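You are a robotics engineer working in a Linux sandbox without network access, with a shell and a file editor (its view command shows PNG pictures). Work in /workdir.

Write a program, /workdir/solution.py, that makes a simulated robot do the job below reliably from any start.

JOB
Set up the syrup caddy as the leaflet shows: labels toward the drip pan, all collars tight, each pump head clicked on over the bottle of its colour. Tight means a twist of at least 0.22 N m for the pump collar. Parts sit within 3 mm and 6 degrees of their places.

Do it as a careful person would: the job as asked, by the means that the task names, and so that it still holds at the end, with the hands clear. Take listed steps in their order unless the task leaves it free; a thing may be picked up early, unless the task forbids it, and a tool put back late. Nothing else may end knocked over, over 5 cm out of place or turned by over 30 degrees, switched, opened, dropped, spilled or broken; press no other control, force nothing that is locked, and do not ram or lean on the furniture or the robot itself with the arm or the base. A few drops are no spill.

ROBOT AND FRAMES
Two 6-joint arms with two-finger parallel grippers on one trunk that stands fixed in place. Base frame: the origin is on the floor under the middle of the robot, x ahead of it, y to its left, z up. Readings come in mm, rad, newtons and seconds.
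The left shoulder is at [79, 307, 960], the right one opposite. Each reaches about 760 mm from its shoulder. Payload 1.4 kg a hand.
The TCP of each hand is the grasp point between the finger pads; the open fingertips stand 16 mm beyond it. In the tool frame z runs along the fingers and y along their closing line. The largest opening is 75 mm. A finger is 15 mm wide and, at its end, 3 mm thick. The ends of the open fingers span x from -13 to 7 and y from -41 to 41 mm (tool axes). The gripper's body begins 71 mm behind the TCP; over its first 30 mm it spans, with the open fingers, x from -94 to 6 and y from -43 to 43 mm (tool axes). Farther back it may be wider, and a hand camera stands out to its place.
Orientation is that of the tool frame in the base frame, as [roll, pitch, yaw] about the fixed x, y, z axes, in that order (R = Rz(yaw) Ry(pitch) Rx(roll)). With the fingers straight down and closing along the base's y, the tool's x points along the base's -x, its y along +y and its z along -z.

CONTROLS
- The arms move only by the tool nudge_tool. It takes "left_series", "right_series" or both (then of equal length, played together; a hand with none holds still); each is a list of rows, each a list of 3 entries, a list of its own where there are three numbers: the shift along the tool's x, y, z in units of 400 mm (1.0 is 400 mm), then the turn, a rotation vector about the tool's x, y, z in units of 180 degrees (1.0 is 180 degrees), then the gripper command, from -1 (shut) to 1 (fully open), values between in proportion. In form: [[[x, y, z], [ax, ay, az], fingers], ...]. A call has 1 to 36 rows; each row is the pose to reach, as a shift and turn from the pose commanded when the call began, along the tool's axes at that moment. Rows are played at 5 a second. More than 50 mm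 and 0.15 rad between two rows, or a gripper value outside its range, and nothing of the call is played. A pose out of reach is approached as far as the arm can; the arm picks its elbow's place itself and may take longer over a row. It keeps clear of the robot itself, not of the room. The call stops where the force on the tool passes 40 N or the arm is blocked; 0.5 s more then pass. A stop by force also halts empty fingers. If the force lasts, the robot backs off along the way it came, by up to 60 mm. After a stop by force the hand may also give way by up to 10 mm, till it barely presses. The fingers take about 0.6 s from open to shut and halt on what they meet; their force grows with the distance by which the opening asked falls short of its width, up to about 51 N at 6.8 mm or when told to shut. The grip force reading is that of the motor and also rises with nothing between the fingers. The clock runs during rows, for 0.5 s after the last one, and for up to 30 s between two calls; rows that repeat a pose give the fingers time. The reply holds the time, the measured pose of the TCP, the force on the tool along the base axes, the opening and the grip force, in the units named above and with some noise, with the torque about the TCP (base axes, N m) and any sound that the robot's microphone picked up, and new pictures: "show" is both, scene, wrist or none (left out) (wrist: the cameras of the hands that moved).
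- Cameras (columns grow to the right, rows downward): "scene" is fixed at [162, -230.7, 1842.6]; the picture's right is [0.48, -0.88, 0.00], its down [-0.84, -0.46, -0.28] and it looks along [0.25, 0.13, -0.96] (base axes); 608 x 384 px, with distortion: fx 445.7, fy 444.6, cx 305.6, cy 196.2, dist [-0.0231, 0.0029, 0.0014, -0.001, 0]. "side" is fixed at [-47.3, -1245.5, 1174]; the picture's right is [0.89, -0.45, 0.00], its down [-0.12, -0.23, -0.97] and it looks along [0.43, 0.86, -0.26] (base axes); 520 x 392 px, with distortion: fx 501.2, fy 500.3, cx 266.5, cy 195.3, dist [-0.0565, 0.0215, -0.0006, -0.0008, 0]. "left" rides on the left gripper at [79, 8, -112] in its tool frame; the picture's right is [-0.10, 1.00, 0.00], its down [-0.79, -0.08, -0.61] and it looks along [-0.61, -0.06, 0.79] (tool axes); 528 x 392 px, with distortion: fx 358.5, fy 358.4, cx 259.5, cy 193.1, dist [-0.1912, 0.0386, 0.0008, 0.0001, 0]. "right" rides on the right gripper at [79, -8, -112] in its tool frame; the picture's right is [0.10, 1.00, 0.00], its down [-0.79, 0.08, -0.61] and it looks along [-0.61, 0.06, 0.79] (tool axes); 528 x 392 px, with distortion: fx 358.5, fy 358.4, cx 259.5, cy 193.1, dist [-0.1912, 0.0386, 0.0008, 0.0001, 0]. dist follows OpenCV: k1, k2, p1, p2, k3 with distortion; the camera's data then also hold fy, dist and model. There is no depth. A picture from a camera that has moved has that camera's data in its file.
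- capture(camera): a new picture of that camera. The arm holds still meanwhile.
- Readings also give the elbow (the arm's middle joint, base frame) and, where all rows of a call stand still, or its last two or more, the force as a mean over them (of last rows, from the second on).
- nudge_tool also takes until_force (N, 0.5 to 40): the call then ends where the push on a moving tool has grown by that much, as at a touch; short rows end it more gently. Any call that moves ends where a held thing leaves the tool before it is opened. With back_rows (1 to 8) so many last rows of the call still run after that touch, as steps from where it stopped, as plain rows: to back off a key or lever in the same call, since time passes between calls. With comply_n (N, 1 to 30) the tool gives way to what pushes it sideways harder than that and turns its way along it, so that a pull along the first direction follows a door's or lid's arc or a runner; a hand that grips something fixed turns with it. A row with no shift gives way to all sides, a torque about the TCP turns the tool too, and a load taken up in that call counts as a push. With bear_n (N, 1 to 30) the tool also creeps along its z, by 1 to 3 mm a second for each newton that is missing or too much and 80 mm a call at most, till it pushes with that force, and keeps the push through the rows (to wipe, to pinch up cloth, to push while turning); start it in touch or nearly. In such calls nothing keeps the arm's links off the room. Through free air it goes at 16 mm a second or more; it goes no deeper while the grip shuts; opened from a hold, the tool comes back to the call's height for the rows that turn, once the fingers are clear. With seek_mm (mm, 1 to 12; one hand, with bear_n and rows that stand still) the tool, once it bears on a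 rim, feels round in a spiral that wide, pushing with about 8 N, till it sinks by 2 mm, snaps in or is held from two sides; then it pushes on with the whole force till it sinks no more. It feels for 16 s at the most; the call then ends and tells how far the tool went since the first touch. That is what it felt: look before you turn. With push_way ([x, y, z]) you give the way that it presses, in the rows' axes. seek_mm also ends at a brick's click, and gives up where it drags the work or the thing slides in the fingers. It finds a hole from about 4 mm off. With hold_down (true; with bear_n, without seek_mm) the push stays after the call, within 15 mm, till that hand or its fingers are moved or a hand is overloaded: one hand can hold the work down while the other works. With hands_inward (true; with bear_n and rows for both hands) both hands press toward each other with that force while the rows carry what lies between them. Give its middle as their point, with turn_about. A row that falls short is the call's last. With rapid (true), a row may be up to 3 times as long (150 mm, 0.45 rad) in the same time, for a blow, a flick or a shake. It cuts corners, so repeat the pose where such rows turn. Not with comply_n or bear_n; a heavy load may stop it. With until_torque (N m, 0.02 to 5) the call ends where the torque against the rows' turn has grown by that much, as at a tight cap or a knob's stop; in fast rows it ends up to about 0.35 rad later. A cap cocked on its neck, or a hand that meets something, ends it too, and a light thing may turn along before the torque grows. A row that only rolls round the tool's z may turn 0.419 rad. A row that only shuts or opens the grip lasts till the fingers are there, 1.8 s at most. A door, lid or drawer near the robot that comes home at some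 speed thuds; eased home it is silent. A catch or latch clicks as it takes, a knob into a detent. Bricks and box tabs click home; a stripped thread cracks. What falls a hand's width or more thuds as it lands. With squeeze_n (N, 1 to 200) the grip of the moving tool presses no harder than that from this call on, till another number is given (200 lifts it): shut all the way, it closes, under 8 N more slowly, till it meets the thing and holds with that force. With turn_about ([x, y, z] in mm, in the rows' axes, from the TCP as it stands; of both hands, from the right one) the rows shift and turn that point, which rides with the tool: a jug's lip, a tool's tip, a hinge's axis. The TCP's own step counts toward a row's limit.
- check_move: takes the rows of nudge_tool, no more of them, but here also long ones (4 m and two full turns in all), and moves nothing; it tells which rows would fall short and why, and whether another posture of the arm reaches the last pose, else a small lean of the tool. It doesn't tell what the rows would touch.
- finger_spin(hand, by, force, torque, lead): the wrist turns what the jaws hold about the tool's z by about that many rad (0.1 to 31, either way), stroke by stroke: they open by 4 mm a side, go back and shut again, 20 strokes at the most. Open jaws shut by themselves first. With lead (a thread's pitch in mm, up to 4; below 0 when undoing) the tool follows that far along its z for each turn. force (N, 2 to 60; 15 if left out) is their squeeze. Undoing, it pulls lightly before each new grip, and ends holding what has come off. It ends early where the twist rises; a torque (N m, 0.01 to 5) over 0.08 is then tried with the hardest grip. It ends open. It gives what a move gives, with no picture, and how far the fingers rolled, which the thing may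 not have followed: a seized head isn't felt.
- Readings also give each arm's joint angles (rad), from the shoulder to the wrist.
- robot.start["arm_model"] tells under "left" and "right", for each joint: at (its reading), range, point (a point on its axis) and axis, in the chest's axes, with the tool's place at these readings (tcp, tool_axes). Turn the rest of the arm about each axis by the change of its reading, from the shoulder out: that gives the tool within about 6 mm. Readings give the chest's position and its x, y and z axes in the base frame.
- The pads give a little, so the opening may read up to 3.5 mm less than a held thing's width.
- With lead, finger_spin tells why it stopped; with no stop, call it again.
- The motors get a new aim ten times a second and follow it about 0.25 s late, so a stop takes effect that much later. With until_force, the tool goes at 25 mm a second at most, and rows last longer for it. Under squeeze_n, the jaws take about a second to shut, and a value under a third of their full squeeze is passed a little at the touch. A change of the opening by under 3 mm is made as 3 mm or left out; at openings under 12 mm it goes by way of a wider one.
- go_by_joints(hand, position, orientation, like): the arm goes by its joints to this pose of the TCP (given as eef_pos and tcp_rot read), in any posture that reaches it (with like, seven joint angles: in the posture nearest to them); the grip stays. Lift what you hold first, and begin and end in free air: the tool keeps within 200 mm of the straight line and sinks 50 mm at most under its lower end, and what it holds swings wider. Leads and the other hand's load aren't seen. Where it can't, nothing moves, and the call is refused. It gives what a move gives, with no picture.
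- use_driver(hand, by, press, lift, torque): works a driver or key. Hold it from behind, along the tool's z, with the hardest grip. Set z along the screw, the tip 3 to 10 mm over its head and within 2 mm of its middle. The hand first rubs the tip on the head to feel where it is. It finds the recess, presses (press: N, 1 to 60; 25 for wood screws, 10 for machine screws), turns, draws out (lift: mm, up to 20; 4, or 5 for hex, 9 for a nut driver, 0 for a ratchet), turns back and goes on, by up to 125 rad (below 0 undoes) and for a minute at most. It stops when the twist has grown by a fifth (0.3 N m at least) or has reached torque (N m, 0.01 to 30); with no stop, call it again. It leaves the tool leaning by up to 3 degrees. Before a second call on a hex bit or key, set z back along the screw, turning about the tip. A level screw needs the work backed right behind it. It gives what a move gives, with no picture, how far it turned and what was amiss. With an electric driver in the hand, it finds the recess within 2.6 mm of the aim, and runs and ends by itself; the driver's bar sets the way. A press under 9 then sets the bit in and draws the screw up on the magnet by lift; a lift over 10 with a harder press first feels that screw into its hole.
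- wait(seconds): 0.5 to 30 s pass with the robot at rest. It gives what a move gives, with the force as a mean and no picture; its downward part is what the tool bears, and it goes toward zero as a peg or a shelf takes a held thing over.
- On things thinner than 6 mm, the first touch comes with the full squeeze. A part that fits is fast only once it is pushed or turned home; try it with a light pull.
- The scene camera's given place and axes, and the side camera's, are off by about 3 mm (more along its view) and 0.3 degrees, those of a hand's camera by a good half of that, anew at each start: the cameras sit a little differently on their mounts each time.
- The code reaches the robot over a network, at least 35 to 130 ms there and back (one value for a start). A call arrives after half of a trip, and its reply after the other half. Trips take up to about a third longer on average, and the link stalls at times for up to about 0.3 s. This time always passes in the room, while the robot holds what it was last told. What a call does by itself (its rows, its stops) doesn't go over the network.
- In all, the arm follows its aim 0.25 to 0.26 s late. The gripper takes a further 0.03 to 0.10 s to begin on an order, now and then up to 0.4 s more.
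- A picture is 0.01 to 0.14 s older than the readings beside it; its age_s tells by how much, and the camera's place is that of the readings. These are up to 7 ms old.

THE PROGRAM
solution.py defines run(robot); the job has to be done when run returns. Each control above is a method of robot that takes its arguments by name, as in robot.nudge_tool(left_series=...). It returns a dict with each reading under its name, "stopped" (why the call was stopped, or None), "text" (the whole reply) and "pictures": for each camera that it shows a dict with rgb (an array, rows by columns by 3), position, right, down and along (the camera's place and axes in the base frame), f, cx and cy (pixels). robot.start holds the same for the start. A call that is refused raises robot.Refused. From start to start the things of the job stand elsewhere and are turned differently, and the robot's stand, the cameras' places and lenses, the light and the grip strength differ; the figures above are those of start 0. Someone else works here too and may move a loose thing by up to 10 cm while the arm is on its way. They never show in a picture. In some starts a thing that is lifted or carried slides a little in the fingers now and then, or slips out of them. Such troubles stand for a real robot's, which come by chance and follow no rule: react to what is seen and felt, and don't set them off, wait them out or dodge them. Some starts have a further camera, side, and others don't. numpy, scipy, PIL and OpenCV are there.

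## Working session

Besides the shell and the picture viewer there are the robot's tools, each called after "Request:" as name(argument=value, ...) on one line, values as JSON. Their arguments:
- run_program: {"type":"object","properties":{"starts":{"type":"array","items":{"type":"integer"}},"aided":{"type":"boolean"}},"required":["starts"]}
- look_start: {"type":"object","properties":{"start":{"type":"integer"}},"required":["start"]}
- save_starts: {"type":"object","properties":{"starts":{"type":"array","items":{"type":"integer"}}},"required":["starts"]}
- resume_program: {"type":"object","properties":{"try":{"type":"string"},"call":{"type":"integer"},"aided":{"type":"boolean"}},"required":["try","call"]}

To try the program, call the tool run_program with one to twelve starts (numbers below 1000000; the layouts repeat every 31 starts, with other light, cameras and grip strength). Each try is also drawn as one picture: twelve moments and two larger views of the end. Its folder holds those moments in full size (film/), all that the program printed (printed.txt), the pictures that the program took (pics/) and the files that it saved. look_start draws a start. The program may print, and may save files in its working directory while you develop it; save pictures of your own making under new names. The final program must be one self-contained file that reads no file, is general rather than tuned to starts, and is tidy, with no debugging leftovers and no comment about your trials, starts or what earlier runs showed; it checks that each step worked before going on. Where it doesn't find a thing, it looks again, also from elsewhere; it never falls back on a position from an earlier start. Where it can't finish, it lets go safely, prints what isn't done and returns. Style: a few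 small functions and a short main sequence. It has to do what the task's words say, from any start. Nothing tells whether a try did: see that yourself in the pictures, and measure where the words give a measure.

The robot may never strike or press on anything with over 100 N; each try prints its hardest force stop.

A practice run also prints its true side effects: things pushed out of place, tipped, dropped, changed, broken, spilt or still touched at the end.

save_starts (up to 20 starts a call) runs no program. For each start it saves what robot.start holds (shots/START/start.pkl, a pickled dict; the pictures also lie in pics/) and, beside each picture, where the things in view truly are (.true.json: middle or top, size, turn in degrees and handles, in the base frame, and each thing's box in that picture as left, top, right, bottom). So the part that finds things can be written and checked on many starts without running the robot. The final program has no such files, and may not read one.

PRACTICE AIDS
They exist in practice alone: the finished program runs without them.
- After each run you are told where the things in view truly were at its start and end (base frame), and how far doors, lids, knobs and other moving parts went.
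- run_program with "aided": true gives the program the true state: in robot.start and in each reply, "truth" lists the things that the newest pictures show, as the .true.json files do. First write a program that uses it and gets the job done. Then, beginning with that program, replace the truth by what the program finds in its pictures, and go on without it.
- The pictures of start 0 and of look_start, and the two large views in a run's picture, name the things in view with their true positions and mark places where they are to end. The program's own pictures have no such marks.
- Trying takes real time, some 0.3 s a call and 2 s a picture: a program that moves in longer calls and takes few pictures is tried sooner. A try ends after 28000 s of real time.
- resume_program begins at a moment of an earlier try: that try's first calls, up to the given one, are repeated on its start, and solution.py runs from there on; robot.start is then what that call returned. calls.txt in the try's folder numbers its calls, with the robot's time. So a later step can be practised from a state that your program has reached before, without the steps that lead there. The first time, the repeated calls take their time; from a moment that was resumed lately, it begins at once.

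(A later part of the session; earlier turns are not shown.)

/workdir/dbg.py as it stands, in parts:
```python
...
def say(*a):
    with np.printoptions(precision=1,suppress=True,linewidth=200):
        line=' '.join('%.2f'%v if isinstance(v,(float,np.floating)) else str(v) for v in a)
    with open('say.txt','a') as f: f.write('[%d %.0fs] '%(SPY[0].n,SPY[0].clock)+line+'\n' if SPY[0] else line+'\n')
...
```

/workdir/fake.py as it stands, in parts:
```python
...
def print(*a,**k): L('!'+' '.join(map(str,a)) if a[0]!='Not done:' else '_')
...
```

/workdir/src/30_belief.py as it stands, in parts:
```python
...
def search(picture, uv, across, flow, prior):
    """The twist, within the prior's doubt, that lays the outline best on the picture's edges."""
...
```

```bash
cd /workdir && cat dbg.py dbg_run.py mk.sh
```

```text
import pickle,os,time,traceback
def tpose(t):
    T=flat(*t['centre'][:2],t['foot_top_z'][0],np.radians(t['yaw']))
    return T@flat(0,14.5,0) if 'head' in t['name'] else T
KINDS={'syrup caddy':'caddy','steel drip pan':'pan','syrup bottle':'bottle','syrup pump':'pump','pump collar':'collar','pump head':'head','rack':'rack'}
def kind_of(t):
    for k,v in KINDS.items():
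        if t['name'].endswith(k): return v,(t['name'].split()[0] if v in('bottle','head') else None)
    return None,None
def overlay(pic,things,k=1):
    im=cv2.resize(np.ascontiguousarray(pic.data['rgb'][...,::-1]),None,fx=k,fy=k,interpolation=cv2.INTER_CUBIC)
    im[cv2.resize(pic.clear,None,fx=k,fy=k,interpolation=cv2.INTER_NEAREST)==0]//=2
    back=inv(pic.camera.pose())
    for t in things:
        uv=pic.trace(t.shape,back@t.pose(),around(pic,t,things),3)[0]
        for u,v in uv: cv2.circle(im,(int((u+.5)*k),int((v+.5)*k)),0,(0,255,0),-1)
        if len(uv) and t.agreement is not None: cv2.putText(im,'%.2f'%t.agreement,tuple(int(a) for a in uv.mean(0)*k),0,.4,(0,255,255),1)
    return im
class Spy:
    """wraps the robot: logs every call"""
    def __init__(s,robot):
        s.r=robot;s.start=robot.start;s.Refused=robot.Refused;s.n=0;s.truth=robot.start.get('truth',[]);s.clock=0
    def __getattr__(s,name):
        def call(**kw):
            r=getattr(s.r,name)(**kw);s.n+=1
            if r.get('truth'): s.truth=r['truth']
            s.clock=r.get('clock',s.clock)
            extra=[l for l in r.get('text','').split('\n') if l and name!='check_move' and not l.startswith(('clock','left_','right_','chest','left joints','right joints','taken','stopped','stops so far'))][:3]
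            if r.get('stopped') or extra: say('!!',name,'torque' if 'torque grew' in str(r.get('stopped')) else (r.get('stopped'),extra))
            if 'left_eef_pos' in r: s.reply=r
            s.text=r.get('text');return r
        return call
SPY=[None];T0=time.time()
def say(*a):
    with np.printoptions(precision=1,suppress=True,linewidth=200):
        line=' '.join('%.2f'%v if isinstance(v,(float,np.floating)) else str(v) for v in a)
    with open('say.txt','a') as f: f.write('[%d %.0fs] '%(SPY[0].n,SPY[0].clock)+line+'\n' if SPY[0] else line+'\n')
def true_of(t):
    c=[x for x in SPY[0].truth if kind_of(x)==(t.kind,t.colour) and 'size' in x]
    if not c or t.lost: return None
    m=carry(t.pose(),np.array([0,-14.5*(t.kind=='head'),{'pump':67}.get(t.kind,t.shape.middle[2])]));x=min(c,key=lambda x:norm(x['centre']-m))
    return x,m
def brief(t):
    if t.lost: return t.name+' LOST'
    r=true_of(t);q='%s q=%s'%(t.name,'-' if t.agreement is None else '%.2f'%t.agreement)
    if r is None: return q
    x,m=r;T=t.pose();dy='' if t.kind in('pump','collar') else ' dyaw %.1f'%((np.degrees(yaw_of(T))-x['yaw']+45)%90-45 if t.kind!='head' else np.degrees(wrap(yaw_of(T)-np.radians(x['yaw']))))
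    return q+' true%s z%d yaw%d tilt%s e-t%s%s'%(np.array(x['centre'],int),x['foot_top_z'][0],x['yaw'],x['tilt'],(m-x['centre']).round(1),dy)
def snapshot(c,camera,arm=None):
    return dict(side=arm and arm.side,opening=arm and arm.opening,tool=arm and arm.pose(),cam=camera.pose(),mount=camera.local(),table=camera.table,low=c.low.copy(),high=c.high.copy(),
      things=[(t.kind,t.colour,t.pose(),bool(arm) and t is arm.held,t.agreement,(lambda G:G@c.belief.P@G.T)(t.relative(camera)[1])) for t in c.things])
def state(arm):
    r=SPY[0].reply;s=arm.side
    with np.printoptions(precision=1,suppress=True): return 'tip%s lag%s F%s M%s w%.1f'%(carry(arm.pose(),TIP),carry(arm.command,TIP)-carry(arm.reading,TIP),r[s+'_ft_force'],r[s+'_moment'],arm.opening)

CELL=[None];AIM=[None];FIT=[None];LAST=[None]
def hook(name,before=None,after=None,owner=None):
    f=getattr(owner,name) if owner else globals()[name]
    def g(*a,**k):
        if before: before(*a,**k)
        r=f(*a,**k)
        if after: after(r,*a,**k)
        return r
    g.__name__=name
    if owner: setattr(owner,name,g)
    else: globals()[name]=g
def rel():
    f=FIT[0];return (untwist(inv(f.seat())@f.thing.pose())*[1,1,1,57.3,57.3,57.3]).round(1)
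def flush():
    if LAST[0]:
        n,pic,arm,pre=LAST[0];LAST[0]=None;c=CELL[0]
        pickle.dump(dict(pre=pre,post=snapshot(c,pic.camera,arm),data=pic.data,truth=SPY[0].truth),open('o/%04d.pkl'%n,'wb'))
        cv2.imwrite('o/%04d.jpg'%n,overlay(pic,c.things,2),[1,85])
def took(pic,arm):
    c=CELL[0];LAST[0]=SPY[0].n,pic,arm,snapshot(c,pic.camera,arm)
def looked(r,c,arm):
    flush();t=arm.held or AIM[0]
    if t: say('  look',brief(t),'| caddy',c.caddy.agreement,*(['rel',rel()] if FIT[0] and arm.held else []),*([t.faces] if t.kind=='bottle' else []))
def listing(*a):
    flush()
    for t in CELL[0].parts: say('    ',brief(t),*([t.faces] if t.kind=='bottle' else []))
class Pk(pickle.Pickler):
    def persistent_id(s,o): return 'spy' if isinstance(o,Spy) else o.__name__ if isinstance(o,type) and globals().get(o.__name__) is o else None
class Unpk(pickle.Unpickler):
    def persistent_load(s,k): return SPY[0] if k=='spy' else globals()[k]
def dump(c):
    with open('o/%04d.cell'%SPY[0].n,'wb') as f: Pk(f).dump(c)
def install_hooks():
    hook('__init__',None,lambda r,c,robot:CELL.__setitem__(0,c),Cell)
    hook('picture',None,took,Arm);hook('overview',None,lambda pic,c:took(pic,None),Cell);hook('look',None,looked,Cell)
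    hook('send',lambda *a,**k:flush(),None,Arm)
    hook('find',None,lambda r,pic,t,*a:say('  find',t.name,[(round(float(s),2),*T[:2,3].astype(int).tolist()) for s,T in r[:2]],'was',None if t.lost else t.pose()[:2,3],t.agreement) if SPY[0].clock>15 or not r or r[0][0]<1.1 else 0)
    hook('calibrate',lambda c,a:listing() if a.s>0 else 0,lambda r,c,a:say('cal',a.side,c.belief.x[a.zero]*1000,[round(float(t.agreement),2) for t in c.things if t.agreement is not None]))
    hook('survey',None,lambda r,c:(listing(),say('bounds',c.low,c.high,c.sides)))
    hook('attempt',lambda c,step,*a:(say('==',step.__name__,*a,'real %d cpu %d'%(time.time()-T0,time.process_time())),dump(c)))
    hook('reach_for',lambda c,arm,t,*a:(AIM.__setitem__(0,t),FIT.__setitem__(0,None)),lambda r,c,arm,t,target,o:say('  reached miss',arm.miss(target())))
    hook('pick',lambda c,t,m:say('pick',t.name,m.arm.side,'tilt',round(np.degrees(tilt_of(GRASPS[t.kind][m.grip]))),'cost',m.cost,'to',m.end[:3,3].round()),lambda r,c,t,m:say('  picked w',m.arm.opening))
    hook('set_down',lambda *a:FIT.__setitem__(0,None))
    hook('carry_out',lambda f:FIT.__setitem__(0,f),lambda r,f:say('  fitted',rel(),state(f.arm)),Fitting)
    hook('line_up',None,lambda r,f,*a:say('  lined',rel()),Fitting)
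    hook('height',None,lambda r,f:say('   h',rel()),Fitting)
    hook('bear',None,lambda r,a,T,f:say('  bear',f,rel(),state(a)),Arm)
    hook('follow',None,lambda r,a,path,forces=0,**k:say('   f',np.array(forces) if np.ndim(forces)==1 else '',rel() if FIT[0] and a.held else '',state(a)) if np.ndim(forces)==1 else say('   tw',state(a)) if len(path)==1 and a.grip==-1 and not a.held else 0,Arm)
    hook('drag',lambda c,g:say('drag',(g-c.caddy.pose())[:2,3]),lambda r,c,g:say('  dragged, off',(g-c.caddy.pose())[:2,3],'over',float(overreach(c,c.caddy.pose()))))
    hook('strokes',None,lambda r,*a:say('strokes',r[0].side,np.degrees([r[1],r[2][0],r[2][-1]])))
    hook('front_face',None,lambda r,c,b:say('front',r,b.faces,'label yaw',np.degrees(yaw_of(b.pose()@quarter(r))),brief(b)))
    hook('__init__',lambda e,*a:'torque grew' in str(a) or say('XX',*a),None,Failed)
real_run=run
def run(robot):
    os.makedirs('o',exist_ok=True);SPY[0]=Spy(robot);install_hooks();STEPS[0]=(survey,)
    try:
        if 'RESUME' in globals():
            c=CELL[0]=Unpk(open(RESUME[0],'rb')).load();SPY[0].reply=robot.start
            for st in STEPS[RESUME[1]]:
                if not attempt(c,*st): break
            attempt(c,Cell.retire)
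        else: real_run(SPY[0])
        SPY[0].capture(camera='scene');listing()
    except Exception: say(traceback.format_exc());raise
#!/bin/bash
# ./mk.sh eN.py : experiment build (no main);  ./mk.sh dbg : main + logging;  ./mk.sh : final build
if [ "$1" = dbg ]; then cat src/*.py dbg.py dbg_run.py > solution.py
elif [ -n "$1" ]; then cat src/[1-8]*.py dbg.py $1 > solution.py; else cat src/*.py > solution.py; fi
python3 -m py_compile solution.py && wc -l solution.py
```

```bash
cd /workdir && for d in runs/021_start*; do echo "## $d"; awk '/== put_head/{p=1} p' $d/say.txt | grep -E "==|lined|   h |bear|XX|!!|pick " | cut -c1-110 | sed -e 's/tip\[.*//' | awk '{printf "%s | ", $0} END{print ""}' | sed -e 's/\[[0-9]* [0-9]*s\] *//g' -e 's/  */ /g' -e 's/== /\n/g' -e 's/real [0-9]* cpu [0-9]*//g' -e 's/lined \[[^]]*\] |//g'| cut -c1-620; done
```

```text
## runs/021_start63

## runs/021_start69

put_head 0  | pick yellow head left tilt 10 cost 4.69 to [380. 161. 740.] | pick yellow head left tilt 15 cost 2.32 to [445. 35. 900.] |  h [ 1. 0.6 10.3 0.1 -0.1 -0. ] | h [ 0.8 0.3 7.4 0.2 -0.2 -0. ] | bear 14 [ 1. 0.5 1.5 0.9 -0.7 -0.1] | !! nudge_tool (None, ['heard: snap']) | bear 22 [ 0.9 0.5 -3.6 0.7 -0.5 -0.1] | 
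put_head 1  | pick red head left tilt 5 cost 4.75 to [320. 121. 740.] | pick red head right tilt 15 cost 2.22 to [445. -43. 900.] |  h [-1.4 1.5 11.5 0.5 0.4 0. ] | h [-0.8 1.6 10.4 0.4 0.2 -0. ] | h [-1. 1.3 9.3 0.4 0.2 0. ] |  h [-0.3 0.7 10.6 0.4 0.2 -0.1] | h [ 0.1 0.8 6.9 0.2 -0.1 0.4] | bear 14 [0.4 1.2 1.6 1.4 0.7 0.2] | !! nudge_tool (None, ['heard: snap']) | bear 22 [-0.1 1.8 -4.3 1.1 0.5 0.1] | 
put_head 2  | pick blue head left tilt 15 cost 4.12 to [320. 121. 740.] | pick blue head right tilt 15 cost 1.83 to [ 448. -121. 900.] |  h [-0.7 1. 10.8 0.2 0.1 0.4] | h [ 0.3 -0.5 4.6 -0.2 -0.1 0. ] | bear 14 [-0. 0.1 0.9 1.4 0.6 0. ] | !! nudge_tool (None, ['heard: snap']) | bear 22 [-0.1 0.3 -4.6 0.8 0.4 0. ] | 
retire  | 
## runs/021_start73

put_head 0  | pick yellow head left tilt 15 cost 4.47 to [380. 87. 740.] | pick yellow head right tilt 15 cost 2.16 to [458. -38. 900.] |  h [-0.1 0.1 8.8 -0. -0. 0. ] | h [ 0.1 -0.2 7.1 0.4 0.3 0. ] | bear 14 [-0.1 0.2 0.9 0.8 0.6 -0. ] | !! nudge_tool (None, ['heard: snap']) | bear 22 [-0.6 0.1 -5.3 0.9 0.5 0.1] | 
put_head 1  | pick red head left tilt 15 cost 4.04 to [380. 87. 740.] | pick red head right tilt 15 cost 1.75 to [ 458. -116. 900.] |  h [-0.6 0.7 11. 0.2 0.1 0. ] | h [ 0.1 -0.9 5.8 -0.1 0. -0.1] | bear 14 [ 0.2 -0.8 0.3 0.2 0.2 0. ] | !! nudge_tool (None, ['heard: snap']) | bear 22 [-0.2 -0. -4.9 0.4 0.3 0. ] | 
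put_head 2  | pick blue head left tilt 20 cost 4.04 to [380. 87. 740.] | pick blue head right tilt 15 cost 1.64 to [ 456. -193. 900.] |  h [ 0.4 -1.2 9.5 -0.1 0. -0. ] | h [ 0.6 -1.9 7.1 -0.3 -0.1 0.1] | bear 14 [ 0.5 -1.4 1.3 0.3 0.1 0.1] | !! nudge_tool (None, ['heard: snap']) | bear 22 [ 0.3 -1.1 -4. 0.4 0.1 0.1] | 
retire  | 
## runs/021_start76

put_head 0  | pick yellow head left tilt 10 cost 5.84 to [380. 69. 740.] | pick yellow head right tilt 15 cost 3.53 to [447. -40. 901.] |  h [ 0. 0.3 11.6 0.4 0.1 -0.1] | h [ 0.6 -0.9 6.5 0. -0. 0. ] | bear 14 [ 0.7 -1. 3.8 0.6 0.2 0. ] | !! nudge_tool (None, ['heard: snap']) | bear 22 [ 0.7 -1. -1.1 0.5 0.1 0. ] | 
put_head 1  | pick red head left tilt 25 cost 5.28 to [380. 69. 740.] | pick red head right tilt 15 cost 2.44 to [ 466. -116. 900.] |  h [ 0.7 -0. 12.4 0.5 -0.1 -0.2] | h [ 1.1 -1.2 7.6 0.1 -0.3 0. ] | bear 14 [ 0.9 -1. 4.6 0.6 -0.1 -0.1] | !! nudge_tool (None, ['heard: snap']) | bear 22 [ 1.1 -1.2 0.1 0.6 -0.2 0.1] | 
put_head 2  | pick blue head left tilt 10 cost 4.72 to [380. 69. 740.] | pick blue head right tilt 15 cost 2.26 to [ 484. -193. 901.] |  h [-0.3 0.6 11.4 0.5 -0. 0.3] | h [-0.2 -0.9 7.9 0. 0. 0. ] | bear 14 [-0.2 -0.9 2.9 0.6 0. 0. ] | !! nudge_tool (None, ['heard: snap']) | bear 22 [ 0.1 -0.9 -1.3 0.6 -0. 0. ] | 
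retire  | 
## runs/021_start77

put_head 0  | pick yellow head right tilt 15 cost 2.61 to [ 477. -105. 901.] |  h [ 0.4 -1.8 9.6 0. -0. -0. ] | h [ 0.1 -1.9 6.9 -0.3 0. -0. ] | bear 14 [ 0.1 -1.5 1.8 0.9 0.3 0. ] | !! nudge_tool (None, ['heard: snap']) | bear 22 [ 0.2 -1. -3.3 0.6 0.2 -0. ] | 
put_head 1  | pick red head left tilt 15 cost 4.36 to [400. -2. 740.] | pick red head right tilt 15 cost 2.05 to [ 490. -182. 900.] |  h [ 0.2 -1.2 11.1 0.4 0. 0. ] | h [ 0.2 -1.2 9. -0.1 -0. 0. ] | h [ 0.3 -1.4 5.3 -0.2 -0. -0. ] | bear 14 [ 0.2 -1.3 3.1 0.5 0. 0. ] | !! nudge_tool (None, ['heard: snap']) | bear 22 [ 0.2 -0.9 -1.9 0.6 0. 0. ] | 
put_head 2  | pick blue head left tilt 25 cost 5.03 to [400. -2. 740.] | pick blue head right tilt 15 cost 2.16 to [ 504. -259. 901.] |  h [-0.1 0.6 10.4 0.3 -0. -0. ] | h [-0.4 -0.9 5.7 -0.1 0.1 0.1] | bear 14 [-0.3 -0.5 2.1 0.5 0. -0. ] | !! nudge_tool (None, ['heard: snap']) | bear 22 [-0.2 -0.2 -3.5 0.6 -0. 0. ] | 
retire  | 
## runs/021_start78

put_head 0  | pick yellow head left tilt 35 cost 5.52 to [380. -13. 740.] | pick yellow head right tilt 15 cost 1.99 to [ 506. -188. 900.] |  h [-0.2 -0.4 11.5 0.1 0. 0. ] | h [ 0.1 -1.8 5.2 -0.5 -0.1 0. ] | bear 14 [ 0.3 -1.7 1.2 0.9 0.1 -0. ] | !! nudge_tool (None, ['heard: snap']) | bear 22 [ 0.1 -1.3 -4.2 0.6 0.1 -0. ] | 
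put_head 1  | pick red head right tilt 15 cost 2.02 to [ 510. -267. 901.] |  h [ 0. 0.3 9.1 0.4 -0. 0.1] | h [-0.3 -0.1 5.8 0.1 0.1 0.1] | bear 14 [-0.3 0.3 0.2 0.5 0.1 0.1] | !! nudge_tool (None, ['heard: snap']) | bear 22 [-0.1 0.1 -5.6 0.6 0. 0.1] | 
put_head 2  | pick blue head right tilt 15 cost 3.45 to [ 514. -345. 900.] |  h [ 0.1 0.5 9.5 0.2 -0.1 0.2] | h [-0. -0. 4.8 -0.2 -0. 0.2] | bear 14 [-0.1 0.3 0.4 1.3 -0.2 0. ] | !! nudge_tool (None, ['heard: snap']) | bear 22 [-0.1 0.4 -4.8 0.8 -0.1 0. ] | 
retire  | 
## runs/021_start79

put_head 0  | pick yellow head right tilt 15 cost 2.19 to [463. -83. 900.] |  h [-0.1 1.1 11.5 0.6 0.2 -0. ] | h [-0.7 1.3 10.3 0.6 0.3 0. ] | h [-0.5 1.1 9.1 0.5 0.3 0.1] |  h [ 0.5 -0.4 10.7 0.5 0.2 0.1] | h [ 0.8 -1. 5.3 -0.4 -0.3 0.1] | bear 14 [ 0.5 -0.7 0. 1.4 0.7 0. ] | !! nudge_tool (None, ['heard: snap']) | bear 22 [ 0.5 -0.1 -5.6 0.9 0.4 0. ] | 
put_head 1  | pick red head right tilt 15 cost 2.47 to [ 461. -161. 900.] |  h [ 0.6 0. 7.3 -0. -0. -0. ] | bear 14 [ 0.6 -0.4 0. 0.5 0.1 -0. ] | !! nudge_tool (None, ['heard: snap']) | bear 22 [ 0.4 0.1 -4.9 0.7 0.2 -0. ] | 
put_head 2  | pick blue head right tilt 15 cost 2.09 to [ 460. -240. 899.] |  h [-0.2 0.4 10.6 0.2 0.1 -0. ] | h [-0. -0.3 5. -0.2 -0. 0.1] | bear 14 [0. 0.2 1.4 1.3 0.2 0. ] | !! nudge_tool (None, ['heard: snap']) | bear 22 [-0.2 0.8 -4.2 0.7 0.1 0. ] | 
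retire  | 
## runs/021_start82

put_head 0  | pick yellow head left tilt 30 cost 6.15 to [380. 150. 740.] | pick yellow head left tilt 15 cost 2.75 to [452. 22. 900.] |  h [ 0.5 0.6 10.1 0.6 -0.3 0.3] | h [ 0.9 -0.2 6.9 -0. -0.2 -0.1] | bear 14 [ 1. 0.6 0.6 1.3 -0.9 -0.1] | !! nudge_tool (None, ['heard: snap']) | bear 22 [ 1. 0.8 -5.2 1. -0.7 -0.1] | 
put_head 1  | pick red head left tilt 15 cost 10.23 to [400. 150. 740.] | pick red head right tilt 30 cost 6.86 to [540. -70. 740.] | pick red head right tilt 15 cost 2.81 to [446. -56. 900.] |  h [-0.1 1. 12.8 0.3 0.3 0.1] | h [-0.2 0.7 10.4 0.4 0.2 0. ] | h [-0.1 0.5 9.7 0.4 0.2 -0. ] |  h [ 0.6 -0.3 10.8 0.1 0.1 -0.2] | h [ 0.7 -0.4 7.1 -0. 0. -0.1] | bear 14 [ 0.3 -0.4 1.1 0.4 0.3 -0. ] | !! nudge_tool (None, ['heard: snap']) | bear 22 [ 0.2 -0.2 -4.6 0.5 0.4 -0. ] | 
put_head 2  | pick blue head left tilt 15 cost 9.98 to [400. 150. 740.] | pick blue head right tilt 25 cost 6.41 to [540. -70. 740.] | pick blue head right tilt 15 cost 2.80 to [ 441. -134. 900.] |  h [-0.6 0.3 11.2 0. 0.1 0. ] | h [ 0.6 -1.2 6.8 -0.2 -0.1 0. ] | bear 14 [ 0.3 -1.1 0.2 -0. 0.1 -0.1] | !! nudge_tool (None, ['heard: snap']) | bear 22 [ 0.3 -0.7 -5.2 0.2 0.1 -0.1] | 
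retire  | 
## runs/021_start83

put_head 0  | pick yellow head left tilt 40 cost 5.16 to [380. 88. 740.] | pick yellow head right tilt 15 cost 1.56 to [ 441. -189. 901.] |  h [0.6 0.7 9.1 0.2 0.1 0.1] | h [ 0.5 1. 6.7 0.1 -0. 0.1] | bear 14 [ 0.6 0.8 -0.6 -0.3 -0.2 -0.1] | !! nudge_tool (None, ['heard: snap']) | bear 22 [ 0.5 0.5 -6. -0.4 -0.2 0. ] | 
put_head 1  | pick red head left tilt 30 cost 4.64 to [380. 88. 740.] | pick red head right tilt 15 cost 1.62 to [ 439. -112. 901.] |  h [ 1.2 -2.3 10.8 -0.4 -0.2 0. ] | h [ 1. -2.1 9.8 -0.7 -0.4 -0. ] | h [ 1.1 -1.7 8.2 -0.6 -0.2 0.2] |  h [ 1.4 -2.3 11.4 -0.6 -0.3 -0. ] | h [ 1.4 -2.1 9.5 -0.6 -0.3 0.1] | h [ 1. -1.8 7.9 -0.5 -0.2 0. ] | bear 14 [ 1.2 -2.2 7.2 -1.3 -0.5 0. ] | bear 22 [ 1.6 -2.5 4.5 -1.5 -0.8 -0.1] | bear 30 [ 9. -19.5 -38.2 -2.7 -1.5 0.4] | bear 30 [ 12.1 -34.6 -49.9 -6.7 -2.3 0.1] | XX the red head does not show where it was | pick red head right tilt 30 cost 4.65 to [380. 88. 740.] | XX the 
retire  | 
## runs/021_start84

put_head 0  | pick yellow head left tilt 10 cost 9.62 to [400. 142. 740.] | pick yellow head left tilt 20 cost 7.15 to [471. 22. 900.] |  h [ 0.5 0.3 9.8 0.4 -0.3 -0. ] | h [ 0.4 0.1 5.1 0. -0.1 -0. ] | bear 14 [ 0.7 0.6 1.1 1.2 -0.8 0.1] | !! nudge_tool (None, ['heard: snap']) | bear 22 [ 0.7 0.9 -5.2 0.9 -0.6 0.1] | 
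put_head 1  | pick red head left tilt 25 cost 9.49 to [464. -57. 900.] |  h [ 0.6 0.7 9.7 0.3 -0.2 0. ] | h [ 0.2 0.4 3.8 -0.1 0. 0. ] | bear 14 [ 1.1 0.6 0.6 1.4 -1. -0.1] | !! nudge_tool (None, ['heard: snap']) | bear 22 [ 0.8 0.4 -7.3 0.9 -0.7 -0.1] | 
put_head 2  | pick blue head left tilt 10 cost 9.84 to [400. 142. 740.] | pick blue head right tilt 20 cost 7.54 to [ 457. -134. 900.] |  h [ 0.4 -0.3 8.1 -0.1 -0. 0. ] | h [ 0.5 -0.5 7.1 -0.1 -0.1 0. ] | bear 14 [ 0.4 -0.3 1.7 0.2 0.1 0. ] | !! nudge_tool (None, ['heard: snap']) | bear 22 [ 0.4 0.1 -3.6 0.3 0.1 0. ] | 
retire  | 
## runs/021_start88

put_head 0  | pick yellow head left tilt 15 cost 2.79 to [492. 100. 900.] |  h [ 0.4 0.6 9.6 0.4 -0.1 -0.2] | h [0. 0.4 5.2 0.2 0. 0.1] | bear 14 [ 0. 0.7 1.3 1.5 -0.3 -0.3] | !! nudge_tool (None, ['heard: snap']) | bear 22 [ 0.2 1. -4.4 1.2 -0.3 -0.1] | 
put_head 1  | pick red head left tilt 30 cost 10.70 to [380. 203. 740.] | pick red head left tilt 20 cost 7.53 to [478. 22. 900.] |  h [ 0.1 0.2 9.5 0.2 -0.1 -0. ] | h [-0.1 -0.1 5.6 -0. 0. 0. ] | bear 14 [ 0.3 0.9 1.3 1.4 -0.6 -0. ] | !! nudge_tool (None, ['heard: snap']) | bear 22 [ 0.1 0.6 -5.3 0.8 -0.3 -0. ] | 
put_head 2  | pick blue head left tilt 25 cost 5.49 to [ 400. -157. 740.] | pick blue head right tilt 15 cost 2.54 to [465. -55. 900.] |  h [ 0.2 0.1 10. 0.3 0.2 0. ] | h [0.3 0.2 4.8 0.1 0. 0. ] | bear 14 [ 0. 0.3 0.4 0.7 0.6 -0. ] | !! nudge_tool (None, ['heard: snap']) | bear 22 [ 0.1 0.3 -5.5 0.7 0.6 -0. ] | 
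retire  | 
## runs/021_start91

put_head 0  | pick yellow head left tilt 20 cost 4.15 to [ 340. -110. 740.] | pick yellow head right tilt 15 cost 1.73 to [447. -95. 901.] |  h [ 0.7 -2.1 10.5 -0.5 -0.1 -0. ] | h [ 1.1 -1.7 9.6 -0.6 -0.3 0. ] | h [ 0.4 -1.5 9.2 -0.5 -0.1 -0. ] |  h [ 0.3 -0.6 10. -0.2 -0.1 -0.1] | h [-0.2 1.1 4.6 0.2 0.1 0. ] | bear 14 [-0.2 1. 0.2 -0.4 -0.1 0. ] | !! nudge_tool (None, ['heard: snap']) | bear 22 [-0.4 0.7 -5.3 -0.6 -0.1 0. ] | 
put_head 1  | pick red head right tilt 15 cost 2.31 to [433. -18. 901.] |  h [-0.4 0.5 9.9 -0.3 -0.1 0.1] | h [-0.6 1. 7.2 0. 0. 0. ] | bear 14 [-0.5 0.7 0.7 -0.5 -0.2 -0.1] | !! nudge_tool (None, ['heard: snap']) | bear 22 [-0.6 0.7 -4.7 -0.5 -0.2 -0. ] | 
put_head 2  | pick blue head left tilt 25 cost 4.90 to [380. 170. 740.] | pick blue head left tilt 15 cost 1.97 to [420. 59. 901.] |  h [-1.5 -0.3 7.3 0.2 0.3 0.1] | bear 14 [-1.4 0. 0.8 -1.3 1.2 -0.6] | !! nudge_tool (None, ['heard: snap']) | bear 22 [-1.6 -0.2 -5.4 -0.8 0.8 -0.4] | 
retire  | 
```

```bash
cd /workdir && awk '/== put_head 1/{p=1} p' runs/021_start83/say.txt | cut -c1-230 | sed -n 8,48p
```

```text
[578 1113s]    f [-0.  -0.  -1.5]  tip[376.6  90.2 750.9] lag[-5.4 -0.7 -9.3] F[-2.9, 1.3, 5.0] M[0.01, -0.03, -0.06] w25.9
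[582 1117s]   look red head q=0.76 true[404  93 752] z740 yaw91 tilt0 e-t[-12.5  -2.7   0.5] dyaw -0.3 | caddy 0.77
[582 1117s] pick red head right tilt 15 cost 1.62 to [ 439. -112.  901.]
[586 1127s]   look red head q=0.72 true[404  93 752] z740 yaw91 tilt0 e-t[-12.5  -2.7   0.5] dyaw -0.3 | caddy 0.65
[588 1129s]   look red head q=0.72 true[404  93 752] z740 yaw91 tilt0 e-t[-12.6  -2.7   0.6] dyaw -0.3 | caddy 0.69
[590 1132s]   reached miss [-0.2 -0.1  2.9]
[592 1136s]   picked w 25.60
[595 1141s]   look red head q=0.69 true[ 469 -107  934] z922 yaw93 tilt0 e-t[-13.9  -3.5   1. ] dyaw -1.0 | caddy 0.57 rel [ 0.3 -1.5 22.1 -0.1  0.1 -0.1]
[599 1146s]   lined [-0.6  1.  14.2  0.2  0.2 -0. ]
[600 1148s]    h [ 1.2 -2.3 10.8 -0.4 -0.2  0. ]
[601 1149s]    h [ 1.  -2.1  9.8 -0.7 -0.4 -0. ]
[602 1151s]    h [ 1.1 -1.7  8.2 -0.6 -0.2  0.2]
[605 1154s]   look red head q=0.66 true[ 468 -107  933] z920 yaw93 tilt1 e-t[-13.3  -3.4   0.6] dyaw -0.9 | caddy 0.56 rel [ 0.4 -1.1 20.6 -0.2 -0.1 -0. ]
[610 1159s]   lined [ 0.3 -1.1 18.5 -0.3 -0.1 -0. ]
[611 1162s]    h [ 1.4 -2.3 11.4 -0.6 -0.3 -0. ]
[612 1164s]    h [ 1.4 -2.1  9.5 -0.6 -0.3  0.1]
[613 1165s]    h [ 1.  -1.8  7.9 -0.5 -0.2  0. ]
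[614 1168s]   bear 14 [ 1.2 -2.2  7.2 -1.3 -0.5  0. ] tip[ 440.7 -110.8  914.5] lag[-13.9  -8.1 -40.5] F[-1.9, -0.4, 14.3] M[-0.11, 0.2, -0.01] w25.6
[615 1171s]   bear 22 [ 1.6 -2.5  4.5 -1.5 -0.8 -0.1] tip[ 440.9 -110.4  911.8] lag[-24.  -13.7 -50.3] F[-1.6, -0.4, 23.5] M[-0.16, 0.22, 0.0] w25.6
[616 1174s]   bear 30 [  9.  -19.5 -38.2  -2.7  -1.5   0.4] tip[ 457.2 -102.5  868.9] lag[-44.4 -27.9 -18.6] F[0.9, -0.2, 23.8] M[-0.08, 0.3, -0.03] w25.9
[617 1178s]   bear 30 [ 12.1 -34.6 -49.9  -6.7  -2.3   0.1] tip[471.6 -98.9 857.1] lag[-56.  -29.5   5.2] F[-1.1, 0.1, 19.0] M[-0.06, 0.13, 0.13] w25.9
[618 1178s]   fitted [ 12.9 -38.7 -63.4  -6.7  -2.1  -0.2] tip[475.6 -98.  843.5] lag[-3.7  2.  16.3] F[1.0, 0.6, -2.1] M[0.05, 0.0, -0.01] w25.6
[622 1183s]   look red head q=0.01 true[609 -51 749] z728 yaw-138 tilt83 e-t[-155.5  -59.8  163.9] dyaw -129.9 | caddy 0.58
[625 1187s]   look red head q=0.12 true[609 -51 749] z728 yaw-138 tilt83 e-t[-155.5  -59.8  163.9] dyaw -129.9 | caddy None
[625 1187s] XX the red head does not show where it was
[627 1191s]   find red head [(1.03, 589, -72)] was None None
[627 1191s] pick red head right tilt 30 cost 4.65 to [380.  88. 740.]
[630 1200s]   find red head [(0.71, 588, -74), (0.71, 588, -74)] was [588.7 -73.1] 0.20
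[630 1200s]   look red head q=0.20 true[609 -51 749] z728 yaw-138 tilt83 e-t[-20.4  -7.6   3.5] dyaw -41.7 | caddy 0.74
[630 1200s] XX the red head does not show where it was
[632 1206s]   find red head [(1.04, 589, -72)] was None None
[632 1206s] pick red head right tilt 30 cost 4.65 to [380.  88. 740.]
[634 1214s]   find red head [(0.73, 588, -69), (0.7, 588, -73)] was [588.7 -73.1] 0.22
[634 1214s]   look red head q=0.22 true[609 -51 749] z728 yaw-138 tilt83 e-t[-20.3  -7.6   3.5] dyaw -42.0 | caddy 0.73
[634 1214s] XX the red head does not show where it was
[636 1220s]   find red head [(1.03, 589, -72)] was None None
[636 1220s] pick red head right tilt 30 cost 4.65 to [380.  88. 740.]
[638 1228s]   find red head [(0.77, 588, -70), (0.76, 588, -70)] was [588.8 -73.3] 0.18
[638 1228s]   look red head q=0.18 true[609 -51 749] z728 yaw-138 tilt83 e-t[-20.2  -7.8   3.5] dyaw -41.9 | caddy 0.72
[638 1228s] XX the red head does not show where it was
[640 1234s]   find red head [(1.03, 589, -72)] was None None
```

```bash
cd /workdir && cat > t50.py <<'E'
import re,glob,sys,numpy as np
rows=[]
for f in sorted(glob.glob('runs/%s_start*/say.txt'%sys.argv[1])):
    step='';L=None
    for l in open(f):
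        m=re.search(r'== (\w+)',l)
        if m: step=m.group(1)
        m=re.search(r'(lined|   h) \[([^\]]*)\]',l)
        if m:
            v=np.array(m.group(2).split(),float)
            if m.group(1)=='lined': L=v
            elif L is not None: rows.append((step,f[5:17],L,v));L=None
for k in('put_bottle','put_pump','put_collar','put_head'):
    a=np.array([r[2] for r in rows if r[0]==k]);b=np.array([r[3] for r in rows if r[0]==k])
    print(k,len(a),'lined lat',np.percentile(np.hypot(*a[:,:2].T),[50,90,100]).round(1),'z',np.percentile(a[:,2],[0,50,100]),'landed lat',np.percentile(np.hypot(*b[:,:2].T),[50,90,100]).round(1))
for r in rows:
    if r[0]=='put_head': print(r[1],r[2][:3],r[3][:3])
E
python3 t50.py 021
```

```text
put_bottle 33 lined lat [0.8 2.3 3.8] z [30.3 34.2 40.5] landed lat [0.8 1.  1.6]
put_pump 66 lined lat [0.6 2.3 4. ] z [ 29.6  68.2 107.9] landed lat [0.9 1.6 2.9]
put_collar 68 lined lat [0.5 1.6 3. ] z [26.3 36.5 45. ] landed lat [0.5 1.3 2.8]
put_head 37 lined lat [0.6 1.3 2.4] z [12.7 16.  18.5] landed lat [0.7 1.9 2.7]
021_start69/ [ 0.3 -0.1 15.7] [ 1.   0.6 10.3]
021_start69/ [ 0.4 -0.4 16. ] [-1.4  1.5 11.5]
021_start69/ [ 0.3 -0.5 15.6] [-0.3  0.7 10.6]
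021_start69/ [-0.1  0.  15.8] [-0.7  1.  10.8]
021_start73/ [ 0.7 -1.2 16.3] [-0.1  0.1  8.8]
021_start73/ [-0.5 -0.8 15. ] [-0.6  0.7 11. ]
021_start73/ [ 0.4 -1.4 18. ] [ 0.4 -1.2  9.5]
021_start76/ [ 0.1  0.  16.5] [ 0.   0.3 11.6]
021_start76/ [-0.2 -0.6 15.5] [ 0.7 -0.  12.4]
021_start76/ [ 0.2 -0.4 16.2] [-0.3  0.6 11.4]
021_start77/ [-0.2  1.  16.3] [ 0.4 -1.8  9.6]
021_start77/ [ 0.2 -1.  14.5] [ 0.2 -1.2 11.1]
021_start77/ [-0.1  0.3 14.8] [-0.1  0.6 10.4]
021_start78/ [ 1.  -0.6 16.4] [-0.2 -0.4 11.5]
021_start78/ [ 0.2 -0.8 15.6] [0.  0.3 9.1]
021_start78/ [-0.2  0.1 16.6] [0.1 0.5 9.5]
021_start79/ [ 0.4 -0.9 14.5] [-0.1  1.1 11.5]
021_start79/ [-0.1  0.6 16.4] [ 0.5 -0.4 10.7]
021_start79/ [ 0.4  0.5 16.1] [0.6 0.  7.3]
021_start79/ [-0.1  0.7 16.3] [-0.2  0.4 10.6]
021_start82/ [ 0.3  0.3 17.1] [ 0.5  0.6 10.1]
021_start82/ [ 0.8 -0.3 14.7] [-0.1  1.  12.8]
021_start82/ [ 0.3  0.3 16.5] [ 0.6 -0.3 10.8]
021_start82/ [-0.  -0.3 15.9] [-0.6  0.3 11.2]
021_start83/ [ 0.7  0.6 15.4] [0.6 0.7 9.1]
021_start83/ [-0.6  1.  14.2] [ 1.2 -2.3 10.8]
021_start83/ [ 0.3 -1.1 18.5] [ 1.4 -2.3 11.4]
021_start84/ [ 1.1  2.1 17.3] [0.5 0.3 9.8]
021_start84/ [ 0.6  1.7 12.7] [0.6 0.7 9.7]
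021_start84/ [-0.1  0.5 15.8] [ 0.4 -0.3  8.1]
021_start88/ [ 0.2  0.  17.2] [0.4 0.6 9.6]
021_start88/ [ 0.  -0.2 15.5] [0.1 0.2 9.5]
021_start88/ [-0.4 -0.3 15.3] [ 0.2  0.1 10. ]
021_start91/ [ 0.6  0.1 16. ] [ 0.7 -2.1 10.5]
021_start91/ [-0.2  0.6 15.8] [ 0.3 -0.6 10. ]
021_start91/ [ 0.   0.3 16. ] [-0.4  0.5  9.9]
021_start91/ [ 0.1 -0.4 16.2] [-1.5 -0.3  7.3]
```

```bash
cd /workdir && grep -vE "^\[[0-9]+ [0-9]+s\]    f|   h " runs/021_start63/say.txt | cut -c1-200 | sed -n 14,95p
```

```text
[3 6s]      pump q=- true[ 495 -345  819] z752 yaw-93 tilt0 e-t[ 5.4 -8.2  0. ]
[3 6s]      pump q=- true[ 555 -348  819] z752 yaw-93 tilt0 e-t[ 5.3 -8.   0. ]
[3 6s]      pump q=- true[ 615 -351  819] z752 yaw-93 tilt0 e-t[ 5.2 -7.9  0. ]
[7 19s] cal left [ -1.8   7.6  -6.3  -7.7  -4.8 -87.8] [0.76, 0.64, 0.83, 0.7, 0.74]
[12 28s] cal right [ -4.5  -3.    7.8 -16.8  13.6 112.4] [0.85, 0.74, 0.6, 0.61, 0.82, 0.78]
[12 28s]      caddy q=0.85 true[ 574 -161  761] z740 yaw103 tilt0 e-t[ 2.5 -5.3 -0.3] dyaw -0.5
[12 28s]      rack q=- true[ 555 -348  796] z740 yaw-3 tilt0 e-t[ 2.  -4.4 -0. ] dyaw 0.3
[12 28s]      pan q=0.74 true[ 441 -161  749] z740 yaw-86 tilt0 e-t[ 2.6 -4.2  0.4] dyaw -1.0
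[12 28s]      yellow bottle q=- true[514  44 803] z740 yaw72 tilt0 e-t[ 3.5 -3.2  0.5] dyaw -0.9 [0. 0. 0. 0.]
[12 28s]      red bottle q=0.60 true[464 253 803] z740 yaw87 tilt0 e-t[ 5.4 -2.3  0.7] dyaw 0.5 [0. 0. 0. 0.]
[12 28s]      blue bottle q=0.61 true[592  85 803] z740 yaw35 tilt0 e-t[ 4.1 -2.7  0.8] dyaw -0.2 [0. 0. 0. 0.]
[12 28s]      yellow head q=0.82 true[455 112 752] z740 yaw68 tilt0 e-t[ 4.2 -3.4  0.4] dyaw -1.5
[12 28s]      red head q=0.78 true[385 145 752] z740 yaw21 tilt0 e-t[ 3.6 -2.1  0.5] dyaw -0.8
[12 28s]      blue head q=- true[373 341 752] z740 yaw-71 tilt0 e-t[ 3.9 -2.2  0.5] dyaw -1.1
[12 28s]      collar q=- true[596 240 748] z740 yaw157 tilt0 e-t[ 4.4 -3.8 -0.3]
[12 28s]      collar q=- true[ 365 -149  748] z740 yaw-165 tilt0 e-t[ 2.  -2.7 -0.4]
[12 28s]      collar q=- true[367 228 748] z740 yaw95 tilt0 e-t[ 3.2 -1.9 -0.2]
[12 28s]      pump q=- true[ 495 -345  819] z752 yaw-93 tilt0 e-t[ 2.7 -4.4  0. ]
[12 28s]      pump q=- true[ 555 -348  819] z752 yaw-93 tilt0 e-t[ 2.7 -4.4  0.2]
[12 28s]      pump q=- true[ 615 -351  819] z752 yaw-93 tilt0 e-t[ 1.9 -4.   0.4]
[12 28s] bounds [ 328.  -384.8] [708. 600.] (np.float64(-354.84946570845665), np.float64(373.21546212819777))
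[12 28s] == put_pan real 54 cpu 7
[12 28s] pick pan left tilt 35 cost 33.47 to [520. 165. 740.]
[16 42s]   look pan q=0.90 true[ 441 -161  749] z740 yaw-86 tilt0 e-t[ 3.1 -3.4  0.1] dyaw -1.0 | caddy 0.84
[18 44s]   look pan q=0.88 true[ 441 -161  749] z740 yaw-86 tilt0 e-t[ 2.9 -3.2 -0.1] dyaw -1.0 | caddy 0.79
[22 50s]   reached miss [ 0.9 -0.5 -0.2]
[24 54s] !! nudge_tool ('stopped in row 6 (left hand): the held thing left the tool; the commanded pose is now the measured one', [])
[25 55s] XX stopped in row 6 (left hand): the held thing left the tool; the commanded pose is now the measured one
[26 56s]    tw tip[ 448.5 -167.5  785.3] lag[ 0.1  0.8 -1.9] F[-1.1, -0.4, -0.6] M[-0.02, -0.03, 0.01] w0.0
[30 65s]   find pan [(1.24, 444, -164), (1.11, 445, -175)] was None None
[30 65s] pick pan left tilt 35 cost 33.51 to [520. 165. 740.]
[33 76s]   look pan q=0.91 true[ 442 -157  749] z740 yaw-86 tilt0 e-t[ 2.1 -5.  -0.7] dyaw -1.1 | caddy 0.81
[35 78s]   look pan q=0.88 true[ 442 -157  749] z740 yaw-86 tilt0 e-t[ 2.  -4.9 -0.8] dyaw -1.1 | caddy 0.79
[36 81s]   reached miss [-0.3  0.9  1.1]
[38 84s]   picked w 39.50
[40 91s]   look pan q=0.72 true[513 168 769] z758 yaw0 tilt1 e-t[ 3.  -2.2 -0.3] dyaw -0.5 | caddy None
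[46 99s]   look pan q=0.76 true[514 164 749] z740 yaw0 tilt0 e-t[ 3.9 -0.5 -0.2] dyaw 0.1 | caddy None
[46 99s] drag [-105.   20.]
[50 110s]   look caddy q=0.81 true[ 574 -161  761] z740 yaw103 tilt0 e-t[ 3.  -2.1 -0.1] dyaw -0.3 | caddy 0.81
[52 112s]   look caddy q=0.80 true[ 574 -161  761] z740 yaw103 tilt0 e-t[ 2.9 -2.1 -0. ] dyaw -0.3 | caddy 0.80
[55 116s]   reached miss [2.  0.4 1.1]
[62 128s]    tw tip[ 434.7 -112.9  765.3] lag[-2.7  1.6 -0.3] F[1.9, 0.1, 0.7] M[0.0, 0.26, 0.05] w30.0
[63 130s]    tw tip[ 434.6 -113.   765.2] lag[-1.5 -0.1 -0.6] F[1.2, -0.6, 0.3] M[0.08, 0.1, 0.07] w30.0
[66 133s]   look caddy q=0.79 true[ 473 -148  761] z740 yaw103 tilt0 e-t[ 2.5 -0.8  0. ] dyaw -0.6 | caddy 0.79
[69 136s]   look caddy q=0.86 true[ 473 -148  761] z740 yaw103 tilt0 e-t[ 3.  -0.8  0. ] dyaw -0.6 | caddy 0.86
[69 136s]   dragged, off [-4.2  5.6] over 0.00
[69 136s] pick pan left tilt 20 cost 32.36 to [540. 345. 740.]
[72 146s]   look pan q=0.75 true[514 164 749] z740 yaw0 tilt0 e-t[ 3.3 -0.4 -0. ] dyaw 0.1 | caddy None
[74 148s]   look pan q=0.71 true[514 164 749] z740 yaw0 tilt0 e-t[ 3.3 -0.2 -0.1] dyaw 0.0 | caddy None
[75 150s]   reached miss [-0.4 -0.4 -0.9]
[77 154s]   picked w 39.50
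[79 159s]   look pan q=0.72 true[536 347 769] z760 yaw0 tilt0 e-t[4.  2.  0.2] dyaw -0.7 | caddy None
[85 167s]   look pan q=0.81 true[535 341 752] z743 yaw0 tilt0 e-t[ 5.   1.2 -2.9] dyaw -0.1 | caddy None
[85 167s] pick pan left tilt 20 cost 32.34 to [540. 345. 740.]
[87 170s]   look pan q=0.81 true[535 341 752] z743 yaw0 tilt0 e-t[ 4.9  1.1 -2.8] dyaw -0.1 | caddy None
[89 172s]   look pan q=0.76 true[535 341 752] z743 yaw0 tilt0 e-t[ 4.9  1.1 -2.7] dyaw -0.0 | caddy None
[92 176s]   reached miss [-0.5 -0.   0.6]
[94 180s]   picked w 39.70
[96 181s]   look pan q=0.71 true[538 342 773] z763 yaw0 tilt0 e-t[ 3.8  1.6 -2. ] dyaw -0.4 | caddy None
[102 189s]   look pan q=0.80 true[534 344 752] z743 yaw1 tilt0 e-t[ 4.1  1.8 -2.9] dyaw -0.8 | caddy None
[102 189s] pick pan left tilt 20 cost 32.35 to [540. 345. 740.]
[104 192s]   look pan q=0.81 true[534 344 752] z743 yaw1 tilt0 e-t[ 4.1  1.8 -2.9] dyaw -0.7 | caddy None
[106 194s]   look pan q=0.77 true[534 344 752] z743 yaw1 tilt0 e-t[ 4.   1.8 -2.8] dyaw -0.7 | caddy None
[107 196s]   reached miss [ 0.9  0.8 -0.4]
[109 200s]   picked w 39.70
[111 201s]   look pan q=0.73 true[536 344 774] z764 yaw1 tilt0 e-t[ 3.8  1.8 -2.4] dyaw -0.4 | caddy None
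[117 209s]   look pan q=0.80 true[535 344 752] z743 yaw0 tilt0 e-t[ 4.6  1.5 -2.9] dyaw -0.5 | caddy None
[117 209s] pick pan left tilt 20 cost 32.35 to [540. 345. 740.]
[119 211s]   look pan q=0.81 true[535 344 752] z743 yaw0 tilt0 e-t[ 4.5  1.4 -2.9] dyaw -0.4 | caddy None
[121 214s]   look pan q=0.77 true[535 344 752] z743 yaw0 tilt0 e-t[ 4.4  1.5 -2.8] dyaw -0.3 | caddy None
[122 216s]   reached miss [ 0.7  0.8 -0.4]
[124 219s]   picked w 39.70
[126 221s]   look pan q=0.72 true[536 344 770] z760 yaw0 tilt0 e-t[ 3.8  1.7 -2.2] dyaw -0.6 | caddy None
[132 229s]   look pan q=0.78 true[534 342 752] z743 yaw1 tilt0 e-t[ 3.9  2.6 -2.9] dyaw -0.0 | caddy None
[132 229s] XX no good grip was found for the pan
[132 229s] pick pan left tilt 20 cost 32.35 to [540. 345. 740.]
[134 231s]   look pan q=0.80 true[534 342 752] z743 yaw1 tilt0 e-t[ 3.9  2.6 -2.8] dyaw -0.0 | caddy None
[136 233s]   look pan q=0.76 true[534 342 752] z743 yaw1 tilt0 e-t[ 3.8  2.4 -2.8] dyaw -0.1 | caddy None
[141 240s]   reached miss [ 0.6 -0.8 -0.4]
[143 243s]   picked w 39.70
[145 245s]   look pan q=0.74 true[535 341 770] z761 yaw0 tilt0 e-t[ 3.3  2.2 -1.6] dyaw 0.2 | caddy None
[151 252s]   look pan q=0.83 true[533 343 752] z743 yaw0 tilt0 e-t[ 3.8  1.5 -3. ] dyaw -0.7 | caddy None
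```

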